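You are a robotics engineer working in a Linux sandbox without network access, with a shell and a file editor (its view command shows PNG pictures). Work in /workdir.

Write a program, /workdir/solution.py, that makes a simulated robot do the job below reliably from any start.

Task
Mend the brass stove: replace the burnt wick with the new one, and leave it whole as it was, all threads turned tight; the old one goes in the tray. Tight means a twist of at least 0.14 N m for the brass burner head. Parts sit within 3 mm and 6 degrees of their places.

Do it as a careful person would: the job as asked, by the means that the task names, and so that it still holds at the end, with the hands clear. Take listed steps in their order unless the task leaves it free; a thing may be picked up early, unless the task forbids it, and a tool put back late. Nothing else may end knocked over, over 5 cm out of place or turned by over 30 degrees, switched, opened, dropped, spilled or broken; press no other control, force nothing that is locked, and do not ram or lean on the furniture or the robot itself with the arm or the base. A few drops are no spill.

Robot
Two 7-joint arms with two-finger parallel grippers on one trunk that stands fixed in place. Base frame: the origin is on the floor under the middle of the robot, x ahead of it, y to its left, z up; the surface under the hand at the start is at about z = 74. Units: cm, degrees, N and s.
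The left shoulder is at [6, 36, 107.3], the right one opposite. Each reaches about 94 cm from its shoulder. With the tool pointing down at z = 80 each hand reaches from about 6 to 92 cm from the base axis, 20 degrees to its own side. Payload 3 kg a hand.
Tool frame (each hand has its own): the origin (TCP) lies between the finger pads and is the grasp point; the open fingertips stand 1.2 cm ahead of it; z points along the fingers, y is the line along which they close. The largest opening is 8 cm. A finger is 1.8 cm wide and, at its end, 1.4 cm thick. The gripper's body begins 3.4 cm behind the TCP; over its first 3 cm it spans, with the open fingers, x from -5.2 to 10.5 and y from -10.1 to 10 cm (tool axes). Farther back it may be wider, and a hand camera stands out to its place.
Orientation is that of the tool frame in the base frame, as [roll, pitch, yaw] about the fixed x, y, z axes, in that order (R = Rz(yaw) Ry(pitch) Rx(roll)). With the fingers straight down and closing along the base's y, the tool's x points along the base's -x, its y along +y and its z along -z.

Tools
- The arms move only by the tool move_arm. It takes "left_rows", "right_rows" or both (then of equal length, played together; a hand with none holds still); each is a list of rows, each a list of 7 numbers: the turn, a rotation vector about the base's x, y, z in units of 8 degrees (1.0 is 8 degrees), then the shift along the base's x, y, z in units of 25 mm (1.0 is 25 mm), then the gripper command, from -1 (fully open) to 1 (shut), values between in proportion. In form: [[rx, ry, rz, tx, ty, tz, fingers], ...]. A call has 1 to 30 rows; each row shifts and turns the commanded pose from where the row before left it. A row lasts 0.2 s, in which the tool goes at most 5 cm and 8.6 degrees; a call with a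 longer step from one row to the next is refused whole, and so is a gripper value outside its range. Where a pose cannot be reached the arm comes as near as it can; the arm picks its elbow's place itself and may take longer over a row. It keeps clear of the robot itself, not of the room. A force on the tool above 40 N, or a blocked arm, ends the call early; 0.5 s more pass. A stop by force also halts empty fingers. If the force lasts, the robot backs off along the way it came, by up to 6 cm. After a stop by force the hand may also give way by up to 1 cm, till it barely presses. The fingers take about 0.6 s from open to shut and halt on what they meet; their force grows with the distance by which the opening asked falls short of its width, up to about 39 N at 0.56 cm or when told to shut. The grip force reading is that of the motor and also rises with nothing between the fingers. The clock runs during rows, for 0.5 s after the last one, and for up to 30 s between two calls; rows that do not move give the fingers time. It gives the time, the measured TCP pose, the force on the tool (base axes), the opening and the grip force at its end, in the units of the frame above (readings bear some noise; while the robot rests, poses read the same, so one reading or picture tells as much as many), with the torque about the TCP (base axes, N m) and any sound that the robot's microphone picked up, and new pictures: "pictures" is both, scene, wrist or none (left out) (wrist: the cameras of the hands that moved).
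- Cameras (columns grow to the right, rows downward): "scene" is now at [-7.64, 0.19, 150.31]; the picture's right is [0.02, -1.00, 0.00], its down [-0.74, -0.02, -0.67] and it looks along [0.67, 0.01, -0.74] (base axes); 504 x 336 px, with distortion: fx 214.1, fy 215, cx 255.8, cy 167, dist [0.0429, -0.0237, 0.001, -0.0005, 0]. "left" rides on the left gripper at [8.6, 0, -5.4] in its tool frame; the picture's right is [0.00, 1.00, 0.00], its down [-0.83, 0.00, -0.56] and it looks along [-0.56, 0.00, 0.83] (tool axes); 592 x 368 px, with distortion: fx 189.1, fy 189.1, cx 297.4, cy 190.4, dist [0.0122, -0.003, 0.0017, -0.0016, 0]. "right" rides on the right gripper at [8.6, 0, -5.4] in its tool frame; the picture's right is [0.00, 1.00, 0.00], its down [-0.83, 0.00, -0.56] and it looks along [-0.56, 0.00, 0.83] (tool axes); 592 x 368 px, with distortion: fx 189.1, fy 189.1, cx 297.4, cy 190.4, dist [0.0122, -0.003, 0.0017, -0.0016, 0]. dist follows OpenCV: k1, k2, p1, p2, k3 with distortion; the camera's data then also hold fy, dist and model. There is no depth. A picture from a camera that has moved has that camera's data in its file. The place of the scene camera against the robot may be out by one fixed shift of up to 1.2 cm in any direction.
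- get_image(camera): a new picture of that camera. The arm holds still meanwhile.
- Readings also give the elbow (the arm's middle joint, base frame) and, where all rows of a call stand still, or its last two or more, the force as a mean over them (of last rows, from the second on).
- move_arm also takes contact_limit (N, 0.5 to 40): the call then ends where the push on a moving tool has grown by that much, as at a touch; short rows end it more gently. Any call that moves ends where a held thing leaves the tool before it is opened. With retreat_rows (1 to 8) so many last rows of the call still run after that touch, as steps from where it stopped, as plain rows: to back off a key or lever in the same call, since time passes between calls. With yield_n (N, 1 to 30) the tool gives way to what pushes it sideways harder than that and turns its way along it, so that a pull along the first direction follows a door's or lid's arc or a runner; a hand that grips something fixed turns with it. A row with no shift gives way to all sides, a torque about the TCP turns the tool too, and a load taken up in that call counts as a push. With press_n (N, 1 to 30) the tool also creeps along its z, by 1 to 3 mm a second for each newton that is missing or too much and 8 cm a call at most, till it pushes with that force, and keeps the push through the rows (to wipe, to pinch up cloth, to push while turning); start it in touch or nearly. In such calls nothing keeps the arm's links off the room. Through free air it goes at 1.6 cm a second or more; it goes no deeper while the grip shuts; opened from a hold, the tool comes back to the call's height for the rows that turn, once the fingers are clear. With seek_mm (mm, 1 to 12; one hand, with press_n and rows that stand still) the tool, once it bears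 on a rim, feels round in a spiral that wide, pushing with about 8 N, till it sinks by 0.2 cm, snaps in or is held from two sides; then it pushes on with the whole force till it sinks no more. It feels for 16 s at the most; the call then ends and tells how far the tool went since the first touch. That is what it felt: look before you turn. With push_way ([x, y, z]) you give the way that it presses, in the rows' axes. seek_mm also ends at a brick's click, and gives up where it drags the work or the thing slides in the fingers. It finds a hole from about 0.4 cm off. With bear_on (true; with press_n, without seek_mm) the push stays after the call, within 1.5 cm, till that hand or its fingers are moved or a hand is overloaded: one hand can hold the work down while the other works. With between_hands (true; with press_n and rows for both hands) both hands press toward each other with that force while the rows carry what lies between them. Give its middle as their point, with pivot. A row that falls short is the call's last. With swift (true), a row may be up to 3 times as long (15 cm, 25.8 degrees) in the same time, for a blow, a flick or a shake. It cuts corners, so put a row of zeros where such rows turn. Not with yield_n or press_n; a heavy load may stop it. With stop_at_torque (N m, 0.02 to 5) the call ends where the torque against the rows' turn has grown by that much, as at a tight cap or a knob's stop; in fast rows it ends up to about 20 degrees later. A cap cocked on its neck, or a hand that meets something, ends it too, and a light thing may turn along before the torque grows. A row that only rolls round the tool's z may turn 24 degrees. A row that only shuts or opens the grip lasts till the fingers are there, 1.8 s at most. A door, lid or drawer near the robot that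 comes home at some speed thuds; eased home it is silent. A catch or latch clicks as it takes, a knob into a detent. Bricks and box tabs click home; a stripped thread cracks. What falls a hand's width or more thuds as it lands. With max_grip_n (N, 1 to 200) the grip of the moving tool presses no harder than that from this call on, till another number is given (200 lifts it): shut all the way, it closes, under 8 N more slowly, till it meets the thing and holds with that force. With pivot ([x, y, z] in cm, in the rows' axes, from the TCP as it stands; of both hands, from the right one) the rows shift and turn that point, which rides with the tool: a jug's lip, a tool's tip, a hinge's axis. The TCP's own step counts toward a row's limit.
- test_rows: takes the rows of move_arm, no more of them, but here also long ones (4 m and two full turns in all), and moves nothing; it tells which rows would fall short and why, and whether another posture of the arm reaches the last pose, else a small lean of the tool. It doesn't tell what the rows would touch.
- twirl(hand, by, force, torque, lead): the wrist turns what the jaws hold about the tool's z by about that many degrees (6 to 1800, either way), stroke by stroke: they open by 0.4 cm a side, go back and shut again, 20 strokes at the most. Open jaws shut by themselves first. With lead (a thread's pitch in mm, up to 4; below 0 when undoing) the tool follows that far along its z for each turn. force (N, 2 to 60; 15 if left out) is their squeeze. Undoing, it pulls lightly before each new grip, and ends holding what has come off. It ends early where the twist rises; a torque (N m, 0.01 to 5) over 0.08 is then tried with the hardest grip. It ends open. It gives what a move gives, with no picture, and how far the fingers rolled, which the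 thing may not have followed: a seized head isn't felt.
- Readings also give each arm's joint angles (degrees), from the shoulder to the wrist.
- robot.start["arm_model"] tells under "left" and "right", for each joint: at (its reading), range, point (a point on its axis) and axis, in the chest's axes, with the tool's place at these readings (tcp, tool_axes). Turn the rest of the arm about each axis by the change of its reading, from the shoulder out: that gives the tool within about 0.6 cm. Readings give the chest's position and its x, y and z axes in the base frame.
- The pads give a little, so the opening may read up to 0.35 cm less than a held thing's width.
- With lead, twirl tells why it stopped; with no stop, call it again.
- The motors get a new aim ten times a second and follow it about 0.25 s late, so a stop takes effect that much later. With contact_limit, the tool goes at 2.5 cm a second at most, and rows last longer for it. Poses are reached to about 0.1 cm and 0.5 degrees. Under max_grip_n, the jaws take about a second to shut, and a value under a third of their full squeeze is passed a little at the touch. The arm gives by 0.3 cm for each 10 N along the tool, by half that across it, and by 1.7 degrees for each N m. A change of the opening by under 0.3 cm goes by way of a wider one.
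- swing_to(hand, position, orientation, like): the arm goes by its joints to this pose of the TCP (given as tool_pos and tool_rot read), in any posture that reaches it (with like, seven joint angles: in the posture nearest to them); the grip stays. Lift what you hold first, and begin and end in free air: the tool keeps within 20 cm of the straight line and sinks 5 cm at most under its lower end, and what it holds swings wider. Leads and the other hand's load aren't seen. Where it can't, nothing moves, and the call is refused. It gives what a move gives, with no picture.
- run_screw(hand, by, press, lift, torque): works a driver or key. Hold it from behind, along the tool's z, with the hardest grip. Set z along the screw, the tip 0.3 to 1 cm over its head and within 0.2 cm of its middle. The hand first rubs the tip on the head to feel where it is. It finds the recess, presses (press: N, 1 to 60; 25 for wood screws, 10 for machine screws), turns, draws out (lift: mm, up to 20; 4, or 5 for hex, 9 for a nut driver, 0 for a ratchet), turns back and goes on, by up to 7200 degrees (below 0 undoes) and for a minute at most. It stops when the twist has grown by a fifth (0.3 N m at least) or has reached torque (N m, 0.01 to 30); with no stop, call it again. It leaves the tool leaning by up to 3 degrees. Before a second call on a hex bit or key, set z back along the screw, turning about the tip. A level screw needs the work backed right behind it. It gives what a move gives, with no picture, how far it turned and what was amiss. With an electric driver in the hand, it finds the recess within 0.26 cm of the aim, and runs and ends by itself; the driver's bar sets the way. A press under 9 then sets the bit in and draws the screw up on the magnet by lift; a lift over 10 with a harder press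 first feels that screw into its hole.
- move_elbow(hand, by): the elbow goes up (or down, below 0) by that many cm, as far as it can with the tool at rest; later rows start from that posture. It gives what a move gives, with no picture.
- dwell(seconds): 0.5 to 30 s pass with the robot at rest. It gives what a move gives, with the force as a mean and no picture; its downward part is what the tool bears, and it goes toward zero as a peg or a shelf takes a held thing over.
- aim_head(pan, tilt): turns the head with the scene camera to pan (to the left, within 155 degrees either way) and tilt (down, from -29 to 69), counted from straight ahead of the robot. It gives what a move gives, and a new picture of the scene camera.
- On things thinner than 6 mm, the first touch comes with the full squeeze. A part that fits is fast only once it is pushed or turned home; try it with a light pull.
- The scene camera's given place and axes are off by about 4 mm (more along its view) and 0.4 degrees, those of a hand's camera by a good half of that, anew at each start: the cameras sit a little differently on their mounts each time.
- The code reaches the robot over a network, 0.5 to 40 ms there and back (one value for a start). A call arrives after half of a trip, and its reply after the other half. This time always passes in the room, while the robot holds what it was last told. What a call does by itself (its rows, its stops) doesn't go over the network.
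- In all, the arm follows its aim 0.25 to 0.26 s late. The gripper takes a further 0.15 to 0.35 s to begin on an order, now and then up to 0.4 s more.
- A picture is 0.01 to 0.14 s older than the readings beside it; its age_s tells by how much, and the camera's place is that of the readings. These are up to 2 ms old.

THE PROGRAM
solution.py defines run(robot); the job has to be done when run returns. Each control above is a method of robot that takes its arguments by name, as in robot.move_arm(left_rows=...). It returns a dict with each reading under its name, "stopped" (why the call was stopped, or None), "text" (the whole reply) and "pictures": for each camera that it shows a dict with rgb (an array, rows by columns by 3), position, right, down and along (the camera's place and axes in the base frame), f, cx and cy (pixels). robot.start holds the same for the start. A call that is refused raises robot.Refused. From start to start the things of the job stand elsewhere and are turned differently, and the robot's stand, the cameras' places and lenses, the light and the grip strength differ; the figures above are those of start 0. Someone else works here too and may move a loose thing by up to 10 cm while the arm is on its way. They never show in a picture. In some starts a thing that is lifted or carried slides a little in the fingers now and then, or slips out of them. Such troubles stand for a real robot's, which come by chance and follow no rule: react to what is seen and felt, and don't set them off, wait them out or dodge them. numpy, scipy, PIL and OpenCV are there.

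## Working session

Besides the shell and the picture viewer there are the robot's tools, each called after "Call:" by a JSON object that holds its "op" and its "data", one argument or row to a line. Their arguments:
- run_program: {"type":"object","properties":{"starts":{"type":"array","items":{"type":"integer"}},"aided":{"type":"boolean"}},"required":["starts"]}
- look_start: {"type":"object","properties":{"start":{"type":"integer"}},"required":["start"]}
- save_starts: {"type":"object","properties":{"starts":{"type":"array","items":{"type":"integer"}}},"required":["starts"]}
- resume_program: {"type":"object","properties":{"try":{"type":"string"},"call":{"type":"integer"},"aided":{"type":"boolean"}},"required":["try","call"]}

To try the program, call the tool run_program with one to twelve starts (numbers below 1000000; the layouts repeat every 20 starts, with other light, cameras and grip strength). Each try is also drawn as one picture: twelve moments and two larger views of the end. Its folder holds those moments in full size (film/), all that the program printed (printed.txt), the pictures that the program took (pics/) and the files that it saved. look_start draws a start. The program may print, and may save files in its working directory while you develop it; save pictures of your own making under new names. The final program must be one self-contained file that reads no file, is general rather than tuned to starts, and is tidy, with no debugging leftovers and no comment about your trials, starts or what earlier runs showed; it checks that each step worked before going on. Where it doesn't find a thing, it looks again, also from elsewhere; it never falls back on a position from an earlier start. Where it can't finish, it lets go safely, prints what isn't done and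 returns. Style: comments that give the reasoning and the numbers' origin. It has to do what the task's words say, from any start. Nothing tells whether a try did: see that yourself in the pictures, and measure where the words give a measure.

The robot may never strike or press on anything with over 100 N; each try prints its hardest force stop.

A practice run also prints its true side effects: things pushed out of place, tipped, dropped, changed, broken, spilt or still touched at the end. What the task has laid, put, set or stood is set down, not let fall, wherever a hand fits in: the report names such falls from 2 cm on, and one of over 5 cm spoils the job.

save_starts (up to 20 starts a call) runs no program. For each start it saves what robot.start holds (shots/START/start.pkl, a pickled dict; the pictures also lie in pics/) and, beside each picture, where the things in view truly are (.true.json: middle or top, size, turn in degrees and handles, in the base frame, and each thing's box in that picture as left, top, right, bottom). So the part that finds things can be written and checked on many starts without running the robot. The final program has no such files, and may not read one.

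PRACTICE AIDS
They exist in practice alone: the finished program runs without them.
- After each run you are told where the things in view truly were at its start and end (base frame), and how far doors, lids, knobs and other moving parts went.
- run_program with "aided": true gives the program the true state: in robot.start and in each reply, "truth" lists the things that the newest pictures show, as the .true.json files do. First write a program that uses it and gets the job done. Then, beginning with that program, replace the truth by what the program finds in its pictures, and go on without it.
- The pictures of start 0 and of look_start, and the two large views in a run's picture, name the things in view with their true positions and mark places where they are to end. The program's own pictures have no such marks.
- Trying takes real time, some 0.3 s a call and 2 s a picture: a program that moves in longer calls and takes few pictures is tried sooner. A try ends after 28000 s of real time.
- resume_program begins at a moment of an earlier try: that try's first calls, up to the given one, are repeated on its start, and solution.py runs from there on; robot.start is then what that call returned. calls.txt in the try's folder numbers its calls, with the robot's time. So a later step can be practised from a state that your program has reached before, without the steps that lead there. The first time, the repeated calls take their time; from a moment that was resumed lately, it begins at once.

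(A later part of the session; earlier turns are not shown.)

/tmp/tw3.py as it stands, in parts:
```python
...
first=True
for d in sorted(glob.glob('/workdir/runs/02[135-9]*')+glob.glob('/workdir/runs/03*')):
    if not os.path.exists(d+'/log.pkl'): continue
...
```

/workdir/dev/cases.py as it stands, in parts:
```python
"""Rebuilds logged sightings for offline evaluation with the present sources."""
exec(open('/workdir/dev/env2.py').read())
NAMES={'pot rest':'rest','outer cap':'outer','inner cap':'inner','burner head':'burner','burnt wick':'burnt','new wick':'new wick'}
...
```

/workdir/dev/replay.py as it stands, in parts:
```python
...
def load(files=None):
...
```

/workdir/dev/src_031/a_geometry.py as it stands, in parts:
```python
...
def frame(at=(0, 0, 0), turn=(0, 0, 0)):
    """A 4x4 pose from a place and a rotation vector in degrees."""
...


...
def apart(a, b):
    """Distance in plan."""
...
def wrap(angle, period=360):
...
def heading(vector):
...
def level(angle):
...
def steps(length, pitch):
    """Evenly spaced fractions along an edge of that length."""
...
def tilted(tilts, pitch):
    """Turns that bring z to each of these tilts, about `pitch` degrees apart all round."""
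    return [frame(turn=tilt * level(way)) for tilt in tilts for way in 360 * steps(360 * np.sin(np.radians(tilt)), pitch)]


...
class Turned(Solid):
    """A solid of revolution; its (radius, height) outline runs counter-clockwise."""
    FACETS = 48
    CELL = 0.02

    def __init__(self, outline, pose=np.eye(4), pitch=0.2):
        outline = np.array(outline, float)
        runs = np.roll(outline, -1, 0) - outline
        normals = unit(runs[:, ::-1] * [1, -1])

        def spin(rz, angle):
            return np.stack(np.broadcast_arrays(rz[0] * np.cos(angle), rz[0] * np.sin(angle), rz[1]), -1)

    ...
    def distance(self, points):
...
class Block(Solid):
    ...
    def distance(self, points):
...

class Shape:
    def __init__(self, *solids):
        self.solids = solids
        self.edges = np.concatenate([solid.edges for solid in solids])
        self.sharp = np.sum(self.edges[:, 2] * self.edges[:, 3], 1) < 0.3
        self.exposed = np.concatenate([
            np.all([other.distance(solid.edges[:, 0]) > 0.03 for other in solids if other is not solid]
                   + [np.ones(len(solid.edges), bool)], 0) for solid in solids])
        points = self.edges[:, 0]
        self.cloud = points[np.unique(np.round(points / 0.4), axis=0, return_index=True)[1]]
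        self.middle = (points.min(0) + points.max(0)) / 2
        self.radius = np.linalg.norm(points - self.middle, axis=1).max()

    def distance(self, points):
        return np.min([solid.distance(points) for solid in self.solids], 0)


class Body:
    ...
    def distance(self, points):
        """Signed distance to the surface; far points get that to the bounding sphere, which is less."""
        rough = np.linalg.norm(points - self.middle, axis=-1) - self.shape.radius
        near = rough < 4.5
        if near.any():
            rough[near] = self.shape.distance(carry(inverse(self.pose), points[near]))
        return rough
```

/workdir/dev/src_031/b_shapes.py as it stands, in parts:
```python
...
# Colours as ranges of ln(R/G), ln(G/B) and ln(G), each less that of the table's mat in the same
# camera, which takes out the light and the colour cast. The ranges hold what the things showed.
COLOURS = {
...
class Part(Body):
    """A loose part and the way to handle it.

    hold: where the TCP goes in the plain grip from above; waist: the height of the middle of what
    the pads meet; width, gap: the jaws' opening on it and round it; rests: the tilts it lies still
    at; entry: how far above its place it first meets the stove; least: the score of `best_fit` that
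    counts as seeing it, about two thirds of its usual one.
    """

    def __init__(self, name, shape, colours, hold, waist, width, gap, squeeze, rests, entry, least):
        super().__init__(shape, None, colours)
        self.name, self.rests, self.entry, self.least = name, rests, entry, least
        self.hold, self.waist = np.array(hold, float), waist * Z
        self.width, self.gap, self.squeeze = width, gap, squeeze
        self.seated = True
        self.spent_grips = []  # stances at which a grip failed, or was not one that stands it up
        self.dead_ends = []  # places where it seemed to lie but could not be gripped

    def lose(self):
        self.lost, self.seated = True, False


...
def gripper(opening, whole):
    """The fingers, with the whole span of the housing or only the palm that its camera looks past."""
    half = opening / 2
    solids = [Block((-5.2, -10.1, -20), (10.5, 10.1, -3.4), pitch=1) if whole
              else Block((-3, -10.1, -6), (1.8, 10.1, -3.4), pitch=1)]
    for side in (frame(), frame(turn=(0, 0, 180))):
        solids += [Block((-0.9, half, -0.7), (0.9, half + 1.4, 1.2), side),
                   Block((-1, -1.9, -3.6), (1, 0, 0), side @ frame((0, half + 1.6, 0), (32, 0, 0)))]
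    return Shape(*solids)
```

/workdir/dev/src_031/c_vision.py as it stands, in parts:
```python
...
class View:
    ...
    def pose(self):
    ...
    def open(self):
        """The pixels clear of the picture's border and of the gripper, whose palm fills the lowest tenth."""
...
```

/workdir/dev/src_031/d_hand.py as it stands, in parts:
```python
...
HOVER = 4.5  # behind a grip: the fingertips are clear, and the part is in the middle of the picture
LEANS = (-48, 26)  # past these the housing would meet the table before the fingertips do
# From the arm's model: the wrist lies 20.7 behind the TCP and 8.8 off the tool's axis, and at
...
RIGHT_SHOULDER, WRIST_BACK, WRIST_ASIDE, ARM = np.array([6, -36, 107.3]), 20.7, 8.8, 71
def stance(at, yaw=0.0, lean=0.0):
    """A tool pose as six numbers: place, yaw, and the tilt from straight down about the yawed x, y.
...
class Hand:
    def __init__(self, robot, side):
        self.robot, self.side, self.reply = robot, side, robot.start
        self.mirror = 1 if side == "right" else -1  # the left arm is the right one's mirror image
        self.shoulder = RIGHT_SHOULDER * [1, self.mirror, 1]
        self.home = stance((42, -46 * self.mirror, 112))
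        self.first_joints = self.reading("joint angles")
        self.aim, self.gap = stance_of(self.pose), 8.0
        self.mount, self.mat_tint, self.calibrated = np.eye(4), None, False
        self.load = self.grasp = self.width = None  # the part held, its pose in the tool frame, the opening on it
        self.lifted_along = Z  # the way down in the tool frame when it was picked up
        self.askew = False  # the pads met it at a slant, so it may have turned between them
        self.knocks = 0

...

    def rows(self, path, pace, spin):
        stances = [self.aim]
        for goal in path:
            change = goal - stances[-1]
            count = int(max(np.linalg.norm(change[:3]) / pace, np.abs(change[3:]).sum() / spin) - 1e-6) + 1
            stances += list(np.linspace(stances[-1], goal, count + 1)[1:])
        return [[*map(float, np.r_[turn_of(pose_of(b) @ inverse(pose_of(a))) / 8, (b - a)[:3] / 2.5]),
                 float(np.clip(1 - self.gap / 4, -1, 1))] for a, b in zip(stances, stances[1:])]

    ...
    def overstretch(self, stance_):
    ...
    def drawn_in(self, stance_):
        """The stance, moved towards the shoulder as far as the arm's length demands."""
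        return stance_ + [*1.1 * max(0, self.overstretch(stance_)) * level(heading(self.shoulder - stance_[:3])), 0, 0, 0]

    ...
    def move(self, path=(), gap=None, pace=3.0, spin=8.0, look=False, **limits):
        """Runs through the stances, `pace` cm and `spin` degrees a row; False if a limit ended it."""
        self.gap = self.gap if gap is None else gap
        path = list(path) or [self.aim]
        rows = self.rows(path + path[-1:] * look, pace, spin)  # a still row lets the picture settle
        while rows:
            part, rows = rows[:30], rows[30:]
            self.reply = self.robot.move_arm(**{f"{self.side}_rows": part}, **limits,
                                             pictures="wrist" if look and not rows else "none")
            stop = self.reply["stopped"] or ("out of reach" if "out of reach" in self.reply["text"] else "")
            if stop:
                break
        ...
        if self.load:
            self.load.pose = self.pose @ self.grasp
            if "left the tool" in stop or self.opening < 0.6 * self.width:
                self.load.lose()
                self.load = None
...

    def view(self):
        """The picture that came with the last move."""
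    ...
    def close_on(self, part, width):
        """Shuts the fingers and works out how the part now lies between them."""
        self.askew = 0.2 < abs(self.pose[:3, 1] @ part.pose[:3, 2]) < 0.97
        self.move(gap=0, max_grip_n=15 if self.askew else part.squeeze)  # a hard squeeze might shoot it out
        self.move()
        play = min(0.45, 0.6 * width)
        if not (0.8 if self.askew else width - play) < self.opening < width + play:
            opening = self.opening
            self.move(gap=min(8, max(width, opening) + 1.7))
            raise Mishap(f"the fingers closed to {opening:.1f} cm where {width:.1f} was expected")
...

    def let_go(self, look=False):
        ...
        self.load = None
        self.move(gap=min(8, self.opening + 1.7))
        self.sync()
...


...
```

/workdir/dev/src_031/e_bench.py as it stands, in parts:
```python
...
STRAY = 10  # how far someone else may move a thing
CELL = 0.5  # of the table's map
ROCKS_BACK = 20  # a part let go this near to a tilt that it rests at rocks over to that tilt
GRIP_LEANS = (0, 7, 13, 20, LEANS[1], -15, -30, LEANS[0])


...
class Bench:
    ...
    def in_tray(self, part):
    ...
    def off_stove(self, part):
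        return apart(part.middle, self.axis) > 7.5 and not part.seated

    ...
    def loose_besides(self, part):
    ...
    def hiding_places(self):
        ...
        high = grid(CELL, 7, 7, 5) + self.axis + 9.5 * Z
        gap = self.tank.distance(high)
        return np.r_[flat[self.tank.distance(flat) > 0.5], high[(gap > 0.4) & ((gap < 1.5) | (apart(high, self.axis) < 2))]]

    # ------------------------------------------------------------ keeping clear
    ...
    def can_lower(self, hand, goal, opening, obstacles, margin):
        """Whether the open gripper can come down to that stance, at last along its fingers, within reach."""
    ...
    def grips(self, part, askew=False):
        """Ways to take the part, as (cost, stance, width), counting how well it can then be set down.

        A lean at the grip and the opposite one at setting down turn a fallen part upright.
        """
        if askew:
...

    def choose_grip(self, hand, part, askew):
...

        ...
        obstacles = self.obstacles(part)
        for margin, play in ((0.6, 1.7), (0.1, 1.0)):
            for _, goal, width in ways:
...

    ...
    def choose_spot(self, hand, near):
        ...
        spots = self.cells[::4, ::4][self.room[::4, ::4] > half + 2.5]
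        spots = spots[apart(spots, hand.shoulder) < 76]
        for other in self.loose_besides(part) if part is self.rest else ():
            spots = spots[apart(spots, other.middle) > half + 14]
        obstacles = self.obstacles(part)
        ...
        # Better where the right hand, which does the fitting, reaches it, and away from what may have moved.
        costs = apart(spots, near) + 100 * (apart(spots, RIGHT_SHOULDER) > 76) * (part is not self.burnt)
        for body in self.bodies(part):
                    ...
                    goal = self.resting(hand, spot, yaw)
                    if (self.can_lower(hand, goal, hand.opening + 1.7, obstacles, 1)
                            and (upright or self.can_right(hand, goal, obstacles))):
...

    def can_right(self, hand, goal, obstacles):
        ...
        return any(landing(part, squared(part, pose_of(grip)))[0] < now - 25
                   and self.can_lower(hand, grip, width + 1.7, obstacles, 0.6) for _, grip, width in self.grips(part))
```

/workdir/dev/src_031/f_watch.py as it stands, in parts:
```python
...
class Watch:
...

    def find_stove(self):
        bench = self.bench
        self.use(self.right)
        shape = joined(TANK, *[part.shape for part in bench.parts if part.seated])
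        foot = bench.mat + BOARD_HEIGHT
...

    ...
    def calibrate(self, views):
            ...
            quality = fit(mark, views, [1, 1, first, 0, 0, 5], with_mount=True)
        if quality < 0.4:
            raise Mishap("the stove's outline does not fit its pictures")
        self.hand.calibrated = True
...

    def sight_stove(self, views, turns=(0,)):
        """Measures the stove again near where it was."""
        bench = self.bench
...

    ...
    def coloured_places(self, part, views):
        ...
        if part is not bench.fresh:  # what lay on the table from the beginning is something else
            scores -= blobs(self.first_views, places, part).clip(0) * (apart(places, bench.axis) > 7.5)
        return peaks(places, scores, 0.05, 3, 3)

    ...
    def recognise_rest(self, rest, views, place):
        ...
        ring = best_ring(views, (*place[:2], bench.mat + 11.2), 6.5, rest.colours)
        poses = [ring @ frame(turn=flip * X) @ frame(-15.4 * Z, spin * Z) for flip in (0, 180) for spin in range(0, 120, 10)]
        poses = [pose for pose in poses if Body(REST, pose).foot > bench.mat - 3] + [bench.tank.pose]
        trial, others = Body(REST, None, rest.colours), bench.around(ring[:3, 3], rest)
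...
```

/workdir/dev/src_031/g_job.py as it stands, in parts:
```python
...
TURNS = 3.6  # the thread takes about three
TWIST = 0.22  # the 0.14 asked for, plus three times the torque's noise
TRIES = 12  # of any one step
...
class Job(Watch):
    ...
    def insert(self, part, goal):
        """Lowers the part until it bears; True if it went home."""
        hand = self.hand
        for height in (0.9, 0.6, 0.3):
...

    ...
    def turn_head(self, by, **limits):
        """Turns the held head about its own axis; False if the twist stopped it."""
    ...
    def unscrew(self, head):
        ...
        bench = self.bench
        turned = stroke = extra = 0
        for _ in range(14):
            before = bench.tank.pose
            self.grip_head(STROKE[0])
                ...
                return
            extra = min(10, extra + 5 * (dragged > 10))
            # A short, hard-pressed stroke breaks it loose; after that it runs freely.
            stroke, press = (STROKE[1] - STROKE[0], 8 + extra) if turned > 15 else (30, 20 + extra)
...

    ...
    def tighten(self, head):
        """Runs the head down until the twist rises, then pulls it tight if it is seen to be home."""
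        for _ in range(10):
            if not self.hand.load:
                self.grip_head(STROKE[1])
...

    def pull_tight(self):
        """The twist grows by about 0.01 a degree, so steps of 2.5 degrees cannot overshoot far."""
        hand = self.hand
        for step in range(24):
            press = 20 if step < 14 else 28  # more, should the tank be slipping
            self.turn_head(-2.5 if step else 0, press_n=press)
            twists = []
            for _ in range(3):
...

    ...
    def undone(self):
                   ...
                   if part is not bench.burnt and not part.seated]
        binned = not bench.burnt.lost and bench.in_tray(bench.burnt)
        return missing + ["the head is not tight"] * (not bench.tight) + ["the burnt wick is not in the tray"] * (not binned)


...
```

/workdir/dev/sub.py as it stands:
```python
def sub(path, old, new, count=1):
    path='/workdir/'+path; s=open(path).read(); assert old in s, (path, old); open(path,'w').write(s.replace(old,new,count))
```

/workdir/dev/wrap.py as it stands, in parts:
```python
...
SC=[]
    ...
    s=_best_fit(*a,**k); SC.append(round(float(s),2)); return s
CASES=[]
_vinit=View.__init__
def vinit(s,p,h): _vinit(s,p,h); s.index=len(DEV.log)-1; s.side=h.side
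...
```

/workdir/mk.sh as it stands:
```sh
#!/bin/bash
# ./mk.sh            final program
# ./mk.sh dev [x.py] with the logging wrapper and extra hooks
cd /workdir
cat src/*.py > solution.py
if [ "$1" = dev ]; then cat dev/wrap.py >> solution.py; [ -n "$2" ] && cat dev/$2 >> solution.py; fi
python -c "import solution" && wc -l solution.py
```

```bash
cd /workdir && cat > /tmp/e1.py <<'E'
import sys; sys.path.insert(0,'/workdir/dev')
from sub import sub
A,B,C,D,E,F,G=['src/'+n for n in 'a_geometry.py b_shapes.py c_vision.py d_hand.py e_bench.py f_watch.py g_job.py'.split()]
# geometry
sub(A,'''    return [frame(turn=tilt * level(way)) for tilt in tilts for way in 360 * steps(360 * np.sin(np.radians(tilt)), pitch)]''',
'''    return [frame(turn=tilt * level(way)) for tilt in tilts
            for way in 360 * steps(360 * np.sin(np.radians(tilt)), pitch)]''')
sub(A,'''    FACETS = 48
    CELL = 0.02
''','''    FACETS = 48  # strays from the tank's circle by about 0.1 mm
    CELL = 0.02  # of the table of distances to the outline
''')
sub(A,'''class Shape:
    def __init__(self, *solids):
''','''class Shape:
    """Solids taken together. An edge is sharp if it bends by over 70 degrees, exposed if in no other solid."""

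    def __init__(self, *solids):
''')
sub(A,'''        self.cloud = points[np.unique(np.round(points / 0.4), axis=0, return_index=True)[1]]
''','''        self.cloud = points[np.unique(np.round(points / 0.4), axis=0, return_index=True)[1]]  # one in each 4 mm
''')
sub(A,'''        near = rough < 4.5
''','''        near = rough < 4.5  # more than any clearance that is asked for
''')
# shapes
sub(B,'''camera, which takes out the light and the colour cast. The ranges hold what the things showed.''',
'''camera, which takes out the light and the colour cast. Each spans the thing's lit and shaded sides.''')
sub(B,'''    """The fingers, with the whole span of the housing or only the palm that its camera looks past."""
''','''    """The fingers, with the whole span of the housing or only the palm that its camera looks past.

    Sizes are those of the robot's description; the palm and the fingers' slanting roots are from pictures.
    """
''')
sub(B,'''counts as seeing it, about two thirds of its usual one.''','''counts as seeing it, about two thirds of that of a clear view.''')
# hand
sub(D,'''LEANS = (-48, 26)''','''PLAY = 1.7  # the open jaws' room round a part: enough for a few mm of error, little enough between neighbours
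LEANS = (-48, 26)''')
sub(D,'''        self.home = stance((42, -46 * self.mirror, 112))
''','''        self.home = stance((42, -46 * self.mirror, 112))  # high up and out of the other hand's way
''')
sub(D,'''    def rows(self, path, pace, spin):
''','''    def rows(self, path, pace, spin):
        """The path in move_arm's units: 8 degrees, 2.5 cm, and -1 to 1 for a gap of 8 to 0."""
''')
sub(D,'''        return stance_ + [*1.1 * max(0, self.overstretch(stance_)) * level(heading(self.shoulder - stance_[:3])), 0, 0, 0]''',
'''        inwards = level(heading(self.shoulder - stance_[:3]))
        return stance_ + [*1.1 * max(0, self.overstretch(stance_)) * inwards, 0, 0, 0]''')
sub(D,'''self.opening < 0.6 * self.width:
''','''self.opening < 0.6 * self.width:  # far more than the pads give
''')
sub(D,'''        self.askew = 0.2 < abs(self.pose[:3, 1] @ part.pose[:3, 2]) < 0.97
''','''        self.askew = 0.2 < abs(self.pose[:3, 1] @ part.pose[:3, 2]) < 0.97  # over 12 degrees off side and end
''')
sub(D,'''        play = min(0.45, 0.6 * width)
        if not (0.8 if self.askew else width - play) < self.opening < width + play:
            opening = self.opening
            self.move(gap=min(8, max(width, opening) + 1.7))''','''        give = min(0.45, 0.6 * width)  # the pads give by up to 0.35
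        if not (0.8 if self.askew else width - give) < self.opening < width + give:
            opening = self.opening
            self.move(gap=min(8, max(width, opening) + PLAY))''')
sub(D,'''self.move(gap=min(8, self.opening + 1.7))''','''self.move(gap=min(8, self.opening + PLAY))''')
# bench
sub(E,'''CELL = 0.5  # of the table's map
''','''CELL = 0.5  # of the table's map
STOVE_RADIUS = 7.5  # round the sockets of the pot rest
EASY_REACH = 76  # from the shoulder in plan, with the tool straight down and at any yaw
''')
sub(E,'''apart(part.middle, self.axis) > 7.5 and''','''apart(part.middle, self.axis) > STOVE_RADIUS and''')
sub(E,'''        gap = self.tank.distance(high)
        return np.r_[flat[self.tank.distance(flat) > 0.5], high[(gap > 0.4) & ((gap < 1.5) | (apart(high, self.axis) < 2))]]''',
'''        gap = self.tank.distance(high)
        high = high[(gap > 0.4) & ((gap < 1.5) | (apart(high, self.axis) < 2))]
        return np.r_[flat[self.tank.distance(flat) > 0.5], high]''')
sub(E,'''((0.6, 1.7), (0.1, 1.0))''','''((0.6, PLAY), (0.1, 1.0))''')
sub(E,'''spots[apart(spots, hand.shoulder) < 76]''','''spots[apart(spots, hand.shoulder) < EASY_REACH]''')
sub(E,'''(apart(spots, RIGHT_SHOULDER) > 76)''','''(apart(spots, RIGHT_SHOULDER) > EASY_REACH)''')
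sub(E,'''hand.opening + 1.7, obstacles, 1)''','''hand.opening + PLAY, obstacles, 1)''')
sub(E,'''self.can_lower(hand, grip, width + 1.7, obstacles, 0.6) for _, grip, width in self.grips(part))''',
'''self.can_lower(hand, grip, width + PLAY, obstacles, 0.6) for _, grip, width in self.grips(part))''')
sub(E,'''        for other in self.loose_besides(part) if part is self.rest else ():
''','''        for other in self.loose_besides(part) if part is self.rest else ():  # it would be in the housing's way
''')
sub(E,'''        A lean at the grip and the opposite one at setting down turn a fallen part upright.
''','''        A lean at the grip and the opposite one at setting down turn a fallen part upright. Costs
        are in degrees of tilt left over, so that counts most; the rest prefers plain, deep grips.
''')
# watch
sub(F,'''(apart(places, bench.axis) > 7.5)''','''(apart(places, bench.axis) > STOVE_RADIUS)''')
sub(F,'''        poses = [ring @ frame(turn=flip * X) @ frame(-15.4 * Z, spin * Z) for flip in (0, 180) for spin in range(0, 120, 10)]''',
'''        poses = [ring @ frame(turn=flip * X) @ frame(-15.4 * Z, spin * Z)
                 for flip in (0, 180) for spin in range(0, 120, 10)]''')
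sub(F,'''    def find_stove(self):
        bench = self.bench
''','''    def find_stove(self):
        """Looks for brass from high up, at four stations if need be, and tries the stove's outline on it."""
        bench = self.bench
''')
sub(F,'''        if quality < 0.4:
''','''        if quality < 0.4:  # a true fit has well over half of its outline on edges
''')
sub(F,'''        """Measures the stove again near where it was."""''','''        """Measures the stove again near where it was. There it scores about 1.2; under half of that, it has gone."""''')
# job
sub(G,'''TWIST = 0.22  # the 0.14 asked for, plus three times the torque's noise''','''TWIST = 0.22  # the 0.14 asked for, plus three times the torque's noise''')
sub(G,'''        """The twist grows by about 0.01 a degree, so steps of 2.5 degrees cannot overshoot far."""
        hand = self.hand
        for step in range(24):
            press = 20 if step < 14 else 28  # more, should the tank be slipping
            self.turn_head(-2.5 if step else 0, press_n=press)
''','''        """Turns on until three readings at rest agree that the twist is reached.

        The twist climbs slowly over the thread's last 20 degrees, but by 0.1 a degree at its end;
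        steps of 1.5 degrees keep that far from stripping it.
        """
        hand = self.hand
        for step in range(40):
            press = 20 if step < 24 else 28  # more, should the tank be slipping on the board
            self.turn_head(-1.5 if step else 0, press_n=press)
''')
sub(G,'''        binned = not bench.burnt.lost and bench.in_tray(bench.burnt)
        return missing + ["the head is not tight"] * (not bench.tight) + ["the burnt wick is not in the tray"] * (not binned)''',
'''        if not bench.tight:
            missing.append("the head is not tight")
        if bench.burnt.lost or not bench.in_tray(bench.burnt):
            missing.append("the burnt wick is not in the tray")
        return missing''')
sub(G,'''        turned = stroke = extra = 0
        for _ in range(14):
''','''        turned = stroke = extra = 0
        for _ in range(14):  # twice the strokes that the thread needs
''')
sub(G,'''            extra = min(10, extra + 5 * (dragged > 10))
''','''            extra = min(10, extra + 5 * (dragged > 10))  # more push, if the tank came along
''')
sub(G,'''        for _ in range(10):
            if not self.hand.load:''','''        for _ in range(10):  # twice the strokes that the thread needs
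            if not self.hand.load:''')
sub(G,'''        """Lowers the part until it bears; True if it went home."""
''','''        """Lowers the part until it bears; True if it went home. The last bit is cut up to centre the hand."""
''')
E
python /tmp/e1.py && awk 'length>120{print FILENAME": "FNR": "$0}' src/*.py; grep -h calibrate runs/030*/trace.txt | cut -c1-200 | head; grep -n "1\.7" src/*.py; ./mk.sh dev x5.py
```

```text
#17 t35 calibrate [65.51 -2.   75.16] yaw -119.9 ERR [-0.02  0.  ] -119.9 mount [-0.08  0.05  0.07] [-0.13 -0.04 -0.06] [] 3.9s
#191 t444 calibrate [65.87 -1.92 75.16] yaw 1.9 ERR [-0.06 -0.05] -0.1 mount [ 0.15  0.12 -0.41] [-0.08  0.14 -0.28] [] 3.4s
#17 t37 calibrate [60.5  -1.97 75.2 ] yaw -0.1 ERR [-0.03  0.03] -0.1 mount [-0.28  0.14  0.07] [-0.06  0.21  0.42] [] 4.1s
#171 t403 calibrate [60.7  -1.79 75.2 ] yaw 1.2 ERR [-0.13 -0.  ] 0.2 mount [0.03 0.06 0.2 ] [-0.01  0.14  0.04] [] 3.6s
#17 t36 calibrate [55.5  -6.97 75.18] yaw 120.1 ERR [-0.03  0.03] 120.1 mount [0.11 0.11 0.05] [-0.31  0.17 -0.17] [] 4.2s
#17 t34 calibrate [55.5  -7.01 75.16] yaw 120.1 ERR [-0.03 -0.01] 120.1 mount [ 0.05 -0.06  0.57] [-0.39  0.24 -0.15] [] 4.2s
#17 t36 calibrate [ 60.5  -11.97  75.17] yaw -0.2 ERR [-0.03  0.03] -0.2 mount [ 0.17 -0.01 -0.12] [-0.02 -0.08 -0.03] [] 3.6s
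#17 t35 calibrate [ 55.52 -11.98  75.19] yaw -120.2 ERR [-0.01  0.02] -120.2 mount [0.24 0.07 0.24] [-0.24  0.08  0.15] [] 4.4s
#17 t34 calibrate [65.5  -1.97 75.19] yaw -120.1 ERR [-0.03  0.03] -120.1 mount [ 0.05  0.04 -0.7 ] [0.04 0.   0.19] [] 4.1s
#168 t387 calibrate [65.73 -1.7  75.19] yaw 3.9 ERR [-0.1  -0.06] -0.1 mount [ 0.1  -0.03 -0.14] [ 0.03  0.02 -0.02] [] 3.3s
src/b_shapes.py:18:DOME = [(6.23 * np.cos(a) ** 0.613, 1.78 + 3.87 * np.sin(a) ** 0.613) for a in np.radians(np.arange(0, 81, 10))]
src/b_shapes.py:32:WICK = Shape(Turned([(0.86, 6.8), (1.73, 6.8), (1.9, 6.97), (1.9, 7.83), (1.73, 8), (0.86, 8),
src/b_shapes.py:38:OUTER_CAP = cap([(1.855, 13.94), (1.705, 14.09)], 0.12)
src/d_hand.py:21:PLAY = 1.7  # the open jaws' room round a part: enough for a few mm of error, little enough between neighbours
1956 solution.py
```

```bash
cd /workdir && python - <<'E'
import sys; sys.path.insert(0,'/workdir/dev')
from sub import sub
sub('dev/wrap.py',"CASES=[]\n","""_fit=fit
def fit(*a,**k):
    q=_fit(*a,**k)
    if k.get('with_mount'): SC.append(round(float(q),2))
    return q
CASES=[]
""")
E
./mk.sh dev x5.py
```

```text
1961 solution.py
```

Call:
{"op": "run_program", "data": {
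  "starts": [39,61,64,65,66,67,68,69],
  "aided": true
}}

```text
start 39: the program ran to its end; ended at 924 s after 396 calls; force stops 0; side effects: none; picture: runs/031_start39/film.png
truly, at the start (base frame, cm): new wick middle [67.7, -14.0, 75.8], turned -11.0 degrees; drilled outer cap middle [65.5, -2.0, 87.9], turned -90.0 degrees; three legged pot rest middle [65.6, -2.0, 84.6], turned -90.0 degrees; brass burner head middle [65.5, -2.0, 86.2], turned -90.0 degrees; burnt wick middle [65.5, -2.0, 82.6], turned -90.0 degrees; scrap tray top [60.7, 24.2, 74.4], turned -83.0 degrees; tray middle [60.7, 24.2, 75.3], turned -83.0 degrees; brass stove tank middle [64.7, -2.0, 80.1], turned -90.0 degrees; brass stove project board middle [64.5, -4.0, 75.0], turned -90.0 degrees
truly, at the end (base frame, cm): new wick middle [65.9, -1.8, 82.6], turned -84.0 degrees; small inner cap middle [87.9, -30.3, 75.1], turned -158.0 degrees; drilled outer cap middle [53.5, -26.1, 75.4], turned -90.0 degrees; three legged pot rest middle [66.7, -33.9, 81.0], turned 123.0 degrees; brass burner head middle [66.0, -1.7, 86.2], turned 32.0 degrees; burnt wick middle [60.5, 24.2, 75.0], turned -80.0 degrees; scrap tray top [60.7, 24.2, 74.4], turned -83.0 degrees
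(injected: pot rest)
Trying to take off the pot rest: it slipped out of the fingers
(injected: inner cap)
Trying to take off the inner cap: it slipped out of the fingers
Trying to put on the inner cap: the inner cap is not where it was
Trying to put on the inner cap: the inner cap is not where it was
Trying to put on the inner cap: the inner cap is not where it was
Trying to put on the inner cap: the inner cap is not where it was
Trying to put on the inner cap: the inner cap is not where it was
Trying to put on the inner cap: the inner cap is not where it was
Trying to put on the inner cap: the inner cap is not where it was
Trying to put on the inner cap: the inner cap is not where it was
Trying to put on the inner cap: the inner cap is not where it was
Trying to put on the inner cap: the inner cap is not where it was
Trying to put on the inner cap: the inner cap is not where it was
Trying to put on the inner cap: the inner cap is not where it was
Stopped, as 12 tries to search the inner cap failed. Not done: the pot rest is not on the stove; the outer cap is not on the stove; the inner cap is not on the stove.
time 924.3 calls 396

start 61: the program ran to its end; ended at 860 s after 385 calls; force stops 0; side effects: none; picture: runs/031_start61/film.png
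truly, at the start (base frame, cm): new wick middle [49.0, -32.3, 75.3], turned -60.0 degrees; drilled outer cap middle [55.5, -12.0, 87.9], turned -90.0 degrees; three legged pot rest middle [55.6, -12.0, 84.6], turned -90.0 degrees; brass burner head middle [55.5, -12.0, 86.2], turned -90.0 degrees; burnt wick middle [55.5, -12.0, 82.6], turned -90.0 degrees; scrap tray top [50.2, 16.7, 74.4], turned -110.0 degrees; brass stove tank middle [54.7, -12.0, 80.1], turned -90.0 degrees; tray middle [50.2, 16.7, 75.3], turned -110.0 degrees; brass stove project board middle [54.5, -14.0, 75.0], turned -90.0 degrees
truly, at the end (base frame, cm): new wick middle [56.0, -11.5, 82.6], turned 17.0 degrees; drilled outer cap middle [56.0, -11.4, 87.9], turned -94.0 degrees; three legged pot rest middle [56.1, -11.4, 84.6], turned -79.0 degrees; brass burner head middle [56.1, -11.4, 86.2], turned -7.0 degrees; burnt wick middle [49.9, 16.7, 75.0], turned -101.0 degrees; scrap tray top [50.2, 16.7, 74.4], turned -110.0 degrees
Trying to take off the pot rest: it slipped out of the fingers
Trying to search the pot rest: stopped in row 2 (right hand): the held thing left the tool; the commanded pose is now the measured one
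(injected: outer cap)
Trying to take off the outer cap: it slipped out of the fingers
(injected: inner cap)
Trying to take off the inner cap: it slipped out of the fingers
The wick is replaced, the stove is whole and tight, and the old wick is in the tray.
time 859.7 calls 385

start 64: the program ran to its end; ended at 865 s after 381 calls; force stops 0; side effects: none; picture: runs/031_start64/film.png
truly, at the start (base frame, cm): new wick middle [47.0, -32.5, 75.2], turned 13.0 degrees; drilled outer cap middle [55.5, -12.0, 87.9], turned -90.0 degrees; three legged pot rest middle [55.6, -12.0, 84.6], turned -90.0 degrees; brass burner head middle [55.5, -12.0, 86.2], turned -90.0 degrees; burnt wick middle [55.5, -12.0, 82.6], turned -90.0 degrees; scrap tray top [51.3, 14.4, 74.4], turned -66.0 degrees; red lead middle [73.4, 11.0, 74.3]; grey lead middle [73.4, 25.0, 74.2]; tray middle [51.3, 14.4, 75.3], turned -66.0 degrees; red plug middle [85.2, 14.0, 74.6], turned -90.0 degrees; grey plug middle [85.1, 22.0, 74.5], turned -90.0 degrees; red plug middle [85.2, 8.0, 74.6], turned -90.0 degrees; grey plug middle [85.1, 28.0, 74.5], turned -90.0 degrees; yellow lead middle [73.3, 39.0, 74.3]; brass stove tank middle [54.7, -12.0, 80.1], turned -90.0 degrees; yellow plug middle [85.3, 36.0, 74.6], turned -90.0 degrees
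truly, at the end (base frame, cm): new wick middle [55.6, -11.5, 82.6], turned -72.0 degrees; drilled outer cap middle [55.6, -11.4, 87.9], turned -90.0 degrees; three legged pot rest middle [55.8, -11.5, 84.6], turned -80.0 degrees; brass burner head middle [55.7, -11.5, 86.2], turned -21.0 degrees; burnt wick middle [51.2, 14.3, 75.0], turned -59.0 degrees; scrap tray top [51.3, 14.4, 74.4], turned -66.0 degrees
(injected: burner head)
Trying to take off the burner head: it slipped out of the fingers
(injected: burner head)
Trying to put on the burner head: it slipped out of the fingers
Trying to put on the burner head: the burner head is not where it was
The wick is replaced, the stove is whole and tight, and the old wick is in the tray.
time 864.9 calls 381

start 65: the program ran to its end; ended at 977 s after 483 calls; force stops 0; side effects: none; picture: runs/031_start65/film.png
truly, at the start (base frame, cm): new wick middle [68.2, -42.3, 74.6], turned -85.0 degrees; drilled outer cap middle [70.5, -17.0, 87.9], turned -90.0 degrees; three legged pot rest middle [70.6, -17.0, 84.6], turned -90.0 degrees; brass burner head middle [70.5, -17.0, 86.2], turned -90.0 degrees; burnt wick middle [70.5, -17.0, 82.6], turned -90.0 degrees; scrap tray top [63.3, 10.4, 74.4], turned -73.0 degrees; tray middle [63.3, 10.4, 75.3], turned -73.0 degrees; brass stove tank middle [69.7, -17.0, 80.1], turned -90.0 degrees; brass stove project board middle [69.5, -19.0, 75.0], turned -90.0 degrees
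truly, at the end (base frame, cm): new wick middle [71.5, -16.0, 82.6], turned -81.0 degrees; drilled outer cap middle [71.6, -16.1, 87.9], turned 56.0 degrees; three legged pot rest middle [71.6, -16.0, 84.6], turned -83.0 degrees; brass burner head middle [71.5, -16.1, 86.2], turned -149.0 degrees; burnt wick middle [63.2, 10.4, 75.0], turned -69.0 degrees; scrap tray top [63.3, 10.4, 74.4], turned -73.0 degrees
(injected: outer cap)
Trying to take off the outer cap: it slipped out of the fingers
(injected: inner cap)
Trying to take off the inner cap: it slipped out of the fingers
Trying to put on the outer cap: it does not go into its place
The wick is replaced, the stove is whole and tight, and the old wick is in the tray.
time 977.0 calls 483

start 66: the program ran to its end; ended at 824 s after 366 calls; force stops 0; side effects: none; picture: runs/031_start66/film.png
truly, at the start (base frame, cm): new wick middle [51.2, -14.9, 75.8], turned -80.0 degrees; drilled outer cap middle [60.5, -2.0, 87.9], turned -90.0 degrees; three legged pot rest middle [60.6, -2.0, 84.6], turned -90.0 degrees; brass burner head middle [60.5, -2.0, 86.2], turned -90.0 degrees; burnt wick middle [60.5, -2.0, 82.6], turned -90.0 degrees; scrap tray top [58.5, 22.1, 74.4], turned -75.0 degrees; tray middle [58.5, 22.1, 75.3], turned -75.0 degrees; brass stove tank middle [59.7, -2.0, 80.1], turned -90.0 degrees; brass stove project board middle [59.5, -4.0, 75.0], turned -90.0 degrees; red lead middle [78.4, 21.0, 74.3]; grey lead middle [78.4, 35.0, 74.2]
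truly, at the end (base frame, cm): new wick middle [60.6, -1.7, 82.6], turned -108.0 degrees; drilled outer cap middle [60.7, -1.7, 87.9], turned -90.0 degrees; three legged pot rest middle [60.7, -1.7, 84.6], turned -85.0 degrees; brass burner head middle [60.6, -1.6, 86.2], turned -116.0 degrees; burnt wick middle [58.3, 22.0, 75.0], turned -74.0 degrees; scrap tray top [58.5, 22.2, 74.4], turned -75.0 degrees
(injected: burner head)
Trying to take off the burner head: it slipped out of the fingers
(injected: burner head)
Trying to put on the burner head: it slipped out of the fingers
The wick is replaced, the stove is whole and tight, and the old wick is in the tray.
time 824.2 calls 366

start 67: the program ran to its end; ended at 650 s after 294 calls; force stops 0; side effects: none; picture: runs/031_start67/film.png
truly, at the start (base frame, cm): new wick middle [43.7, -23.6, 74.6], turned 24.0 degrees; drilled outer cap middle [50.5, 3.0, 87.9], turned -90.0 degrees; three legged pot rest middle [50.6, 3.0, 84.6], turned -90.0 degrees; brass burner head middle [50.5, 3.0, 86.2], turned -90.0 degrees; burnt wick middle [50.5, 3.0, 82.6], turned -90.0 degrees; scrap tray top [44.5, 27.0, 74.4], turned -91.0 degrees; brass stove leaflet middle [82.7, -24.1, 87.3], turned -103.0 degrees; red lead middle [68.4, 26.0, 74.3]; tray middle [44.5, 27.0, 75.3], turned -91.0 degrees; brass stove tank middle [49.7, 3.0, 80.1], turned -90.0 degrees; grey lead middle [68.4, 40.0, 74.2]; brass stove project board middle [49.5, 1.0, 75.0], turned -90.0 degrees; red plug middle [80.2, 29.0, 74.6], turned -90.0 degrees; red plug middle [80.2, 23.0, 74.6], turned -90.0 degrees
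truly, at the end (base frame, cm): new wick middle [51.1, 3.3, 82.6], turned 30.0 degrees; drilled outer cap middle [51.1, 3.5, 87.9], turned -90.0 degrees; three legged pot rest middle [51.2, 3.4, 84.6], turned -80.0 degrees; brass burner head middle [51.1, 3.4, 86.2], turned -5.0 degrees; burnt wick middle [44.3, 27.1, 75.0], turned -87.0 degrees; scrap tray top [44.6, 27.0, 74.4], turned -91.0 degrees; tray middle [44.6, 27.0, 75.3], turned -91.0 degrees
The wick is replaced, the stove is whole and tight, and the old wick is in the tray.
time 649.6 calls 294

start 68: the program ran to its end; ended at 851 s after 393 calls; force stops 0; side effects: none; picture: runs/031_start68/film.png
truly, at the start (base frame, cm): new wick middle [46.3, -27.0, 74.6], turned -125.0 degrees; drilled outer cap middle [60.5, -12.0, 87.9], turned -90.0 degrees; three legged pot rest middle [60.6, -12.0, 84.6], turned -90.0 degrees; brass burner head middle [60.5, -12.0, 86.2], turned -90.0 degrees; burnt wick middle [60.5, -12.0, 82.6], turned -90.0 degrees; scrap tray top [58.4, 16.1, 74.4], turned -120.0 degrees; brass stove tank middle [59.7, -12.0, 80.1], turned -90.0 degrees; brass stove project board middle [59.5, -14.0, 75.0], turned -90.0 degrees; tray middle [58.4, 16.1, 75.3], turned -120.0 degrees; red lead middle [78.4, 11.0, 74.3]; grey lead middle [78.4, 25.0, 74.2]; red plug middle [90.2, 14.0, 74.6], turned -90.0 degrees; red plug middle [90.2, 8.0, 74.6], turned -90.0 degrees
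truly, at the end (base frame, cm): new wick middle [61.1, -11.6, 82.6], turned -122.0 degrees; drilled outer cap middle [61.2, -11.6, 87.9], turned -90.0 degrees; three legged pot rest middle [61.1, -11.6, 84.6], turned -83.0 degrees; brass burner head middle [61.1, -11.6, 86.2], turned -12.0 degrees; burnt wick middle [57.7, 15.5, 75.0], turned 152.0 degrees; scrap tray top [58.4, 16.1, 74.4], turned -120.0 degrees
(injected: inner cap)
Trying to take off the inner cap: it slipped out of the fingers
(injected: burnt wick)
Trying to discard the burnt wick: it slipped out of the fingers
Trying to put on the inner cap: the inner cap is not where it was
The wick is replaced, the stove is whole and tight, and the old wick is in the tray.
time 851.4 calls 393

start 69: the program ran to its end; ended at 785 s after 368 calls; force stops 0; side effects: none; picture: runs/031_start69/film.png
truly, at the start (base frame, cm): new wick middle [51.2, -22.6, 74.6], turned -21.0 degrees; drilled outer cap middle [65.5, -2.0, 87.9], turned -90.0 degrees; three legged pot rest middle [65.6, -2.0, 84.6], turned -90.0 degrees; brass burner head middle [65.5, -2.0, 86.2], turned -90.0 degrees; burnt wick middle [65.5, -2.0, 82.6], turned -90.0 degrees; scrap tray top [63.5, 23.3, 74.4], turned -90.0 degrees; tray middle [63.5, 23.3, 75.3], turned -90.0 degrees; brass stove tank middle [64.7, -2.0, 80.1], turned -90.0 degrees; brass stove project board middle [64.5, -4.0, 75.0], turned -90.0 degrees
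truly, at the end (base frame, cm): new wick middle [65.7, -1.5, 82.6], turned -17.0 degrees; drilled outer cap middle [65.7, -1.5, 87.9], turned -90.0 degrees; three legged pot rest middle [65.9, -1.5, 84.6], turned -82.0 degrees; brass burner head middle [65.8, -1.5, 86.2], turned -14.0 degrees; burnt wick middle [63.2, 23.3, 75.0], turned -86.0 degrees; scrap tray top [63.5, 23.3, 74.4], turned -90.0 degrees
(injected: outer cap)
Trying to take off the outer cap: it slipped out of the fingers
(injected: outer cap)
Trying to take off the outer cap: it slipped out of the fingers
The wick is replaced, the stove is whole and tight, and the old wick is in the tray.
time 785.5 calls 368
```

```bash
cd /workdir && grep -n "inner cap" runs/031_start39/trace.txt | cut -c1-260 | head -40; grep -h calibrate runs/031*/trace.txt | sed 's/.*\] \[\([^]]*\)\] [0-9.]*s/\1/' | tr '\n' ';'; sed -i "s#glob.glob('/workdir/runs/02\[135-9\]\*')+glob.glob('/workdir/runs/03\*')#glob.glob('/workdir/runs/03[1-9]*')#" /tmp/tw3.py; python /tmp/tw3.py | tail -8
```

```text
22:#76 t184 sight inner cap [65.48 -2.05 87.45] ERR [-0.02 -0.05 -0.05] tilt 0.0/0 [1.22] 0.1s
23:#79 t190 grip inner cap at [65.39 -1.92 88.17  0.3   0.    0.4 ] F[-1.   0.2  0. ] T[0.   0.01 0.01] op 2.17 [1.05, 1.22] 0.7s
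25:#83 t194 INJECTED DROP inner cap [67.24, -5.08, 91.69]
26:#83 t194 take_off ['inner cap'] RAISED Mishap it slipped out of the fingers [1.05, 1.22]
27:#89 t205 recognise inner cap near [67.33 -5.04 76.11] False  [] 0.2s
28:#105 t236 recognise inner cap near [ 88.51 -30.5   75.08] True (array([ 87.95, -30.3 ,  75.05]), 0, 'ERR [ 0.05  0.   -0.05] tilt 0.0/0') [1.24, 1.22] 5.1s
29:#105 t236 search ======== inner cap [1.24, 1.22] 6.8s
126:#295 t660 sight ['inner cap'] RAISED Mishap the inner cap is not where it was [0.53]
127:#295 t660 grip ['inner cap'] RAISED Mishap the inner cap is not where it was [0.53]
128:#295 t660 put_on ['inner cap'] RAISED Mishap the inner cap is not where it was [0.53]
129:#302 t671 recognise inner cap near [ 87.89 -30.33  74.91] True (array([ 87.97, -30.29,  75.05]), 0, 'ERR [ 0.07  0.01 -0.05] tilt 0.0/0') [1.21, 1.14] 6.0s
130:#302 t671 search ======== inner cap [1.21, 1.14] 6.4s
131:#304 t685 sight ['inner cap'] RAISED Mishap the inner cap is not where it was [0.6]
132:#304 t685 grip ['inner cap'] RAISED Mishap the inner cap is not where it was [0.6]
133:#304 t685 put_on ['inner cap'] RAISED Mishap the inner cap is not where it was [0.6]
134:#311 t695 recognise inner cap near [ 87.89 -30.34  74.91] True (array([ 87.96, -30.28,  75.05]), 0, 'ERR [ 0.06  0.02 -0.05] tilt 0.0/0') [1.23, 1.21] 6.0s
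135:#311 t695 search ======== inner cap [1.23, 1.21] 6.4s
136:#313 t710 sight ['inner cap'] RAISED Mishap the inner cap is not where it was [0.66]
137:#313 t710 grip ['inner cap'] RAISED Mishap the inner cap is not where it was [0.66]
138:#313 t710 put_on ['inner cap'] RAISED Mishap the inner cap is not where it was [0.66]
139:#320 t720 recognise inner cap near [ 87.88 -30.32  74.91] True (array([ 87.95, -30.28,  75.05]), 0, 'ERR [ 0.05  0.02 -0.05] tilt 0.0/0') [1.18, 1.17] 5.3s
140:#320 t720 search ======== inner cap [1.18, 1.17] 5.7s
141:#322 t732 sight ['inner cap'] RAISED Mishap the inner cap is not where it was [0.65]
142:#322 t732 grip ['inner cap'] RAISED Mishap the inner cap is not where it was [0.65]
143:#322 t732 put_on ['inner cap'] RAISED Mishap the inner cap is not where it was [0.65]
144:#329 t743 recognise inner cap near [ 87.94 -30.34  74.91] True (array([ 87.93, -30.27,  75.05]), 0, 'ERR [ 0.03  0.03 -0.05] tilt 0.0/0') [1.24, 1.22] 4.9s
145:#329 t743 search ======== inner cap [1.24, 1.22] 5.3s
146:#331 t755 sight ['inner cap'] RAISED Mishap the inner cap is not where it was [0.65]
147:#331 t755 grip ['inner cap'] RAISED Mishap the inner cap is not where it was [0.65]
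148:#331 t755 put_on ['inner cap'] RAISED Mishap the inner cap is not where it was [0.65]
149:#338 t766 recognise inner cap near [ 87.91 -30.34  74.91] True (array([ 87.95, -30.27,  75.05]), 0, 'ERR [ 0.05  0.03 -0.05] tilt 0.0/0') [1.2, 1.17] 5.2s
150:#338 t766 search ======== inner cap [1.2, 1.17] 5.5s
151:#340 t778 sight ['inner cap'] RAISED Mishap the inner cap is not where it was [0.6]
152:#340 t778 grip ['inner cap'] RAISED Mishap the inner cap is not where it was [0.6]
153:#340 t778 put_on ['inner cap'] RAISED Mishap the inner cap is not where it was [0.6]
154:#347 t788 recognise inner cap near [ 87.85 -30.34  74.91] True (array([ 87.96, -30.28,  75.05]), 0, 'ERR [ 0.06  0.02 -0.05] tilt 0.0/0') [1.21, 1.16] 5.6s
155:#347 t788 search ======== inner cap [1.21, 1.16] 6.0s
156:#349 t801 sight ['inner cap'] RAISED Mishap the inner cap is not where it was [0.66]
157:#349 t801 grip ['inner cap'] RAISED Mishap the inner cap is not where it was [0.66]
158:#349 t801 put_on ['inner cap'] RAISED Mishap the inner cap is not where it was [0.66]
0.67, 0.67;0.62, 0.63;0.79, 0.79;0.79, 0.79;0.79, 0.79;0.76, 0.76;0.71, 0.71;0.72, 0.72;0.72, 0.72;0.71, 0.71;{'name': 'brass burner head', 'centre': [65.5, -2.0, 86.2], 'size': [4.4, 4.4, 3.6], 'yaw': -90.0, 'tilt': 0, 'foot_top_z': [84.4, 88.0]} {'name': 'brass stove tank', 'centre': [64.7, -2.0, 80.1], 'size': [12.8, 16.1, 9.9], 'yaw': -90.0, 'tilt': 0, 'foot_top_z': [75.2, 85.1]}
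031_start61 init rel 0 snug rel 83 end rel 73 | hand -12.7 head -12.0 tank -2.0 rel -10.0 [0.   0.19 0.18 0.22 0.21 0.21 0.21 0.21 0.2  0.36]
031_start64 init rel 0 snug rel 70 end rel 59 | hand -12.9 head -13.0 tank -2.0 rel -11.0 [-0.01  0.16  0.19  0.19  0.21  0.21  0.21  0.22  0.2   0.24]
031_start65 init rel 0 snug rel -55 end rel -65 | hand -16.1 head -13.0 tank -3.0 rel -10.0 [-0.02  0.16  0.19  0.2   0.21  0.21  0.21  0.19  0.18  0.21  0.21  0.28]
031_start66 init rel 0 snug rel -20 end rel -31 | hand -14.6 head -13.0 tank -2.0 rel -11.0 [-0.01  0.19  0.14  0.17  0.18  0.21  0.22  0.18  0.18  0.22  0.24]
031_start67 init rel 0 snug rel 81 end rel 76 | hand -6.8 head -6.0 tank -1.0 rel -5.0 [-0.01  0.17  0.21  0.21  0.2   0.21]
031_start68 init rel 0 snug rel 82 end rel 71 | hand -15.9 head -13.0 tank -2.0 rel -11.0 [-0.03  0.18  0.19  0.2   0.2   0.22  0.21  0.21  0.2   0.16  0.21  0.22]
031_start69 init rel 0 snug rel 81 end rel 68 | hand -16.0 head -14.0 tank -1.0 rel -13.0 [-0.04  0.09  0.16  0.14  0.2   0.21  0.21  0.2   0.21  0.22  0.16  0.32]
```

```bash
cd /workdir && cat > /tmp/pic.py <<'E'
import pickle,sys,cv2,numpy as np
run=sys.argv[1]; log=pickle.load(open('/workdir/runs/%s/log.pkl'%run,'rb'))
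ok=[l for l in log if not isinstance(l[2],str)]
ims=[]
for n in map(int,sys.argv[2:]):
    r=ok[n][2]
    for c,p in r['pictures'].items():
        ims.append(cv2.imdecode(p['png'],1)[:,:,::-1]); print(n,c,r[c+'_tool_pos'],r[c+'_tool_rot'])
if len(ims)%2: ims.append(0*ims[0])
cv2.imwrite('/tmp/pic.png',np.vstack([np.hstack(ims[i:i+2]) for i in range(0,len(ims),2)]))
E
python /tmp/pic.py 031_start39 295 304 302 313
```

```text
295 right [86.77, -30.41, 78.91] [179.6, 12.7, 179.7]
304 right [86.83, -30.34, 78.7] [179.9, 12.6, 179.2]
302 right [86.54, -28.98, 94.86] [180.0, -15.3, -50.5]
313 right [86.91, -30.32, 78.54] [179.7, 12.7, 179.3]
```

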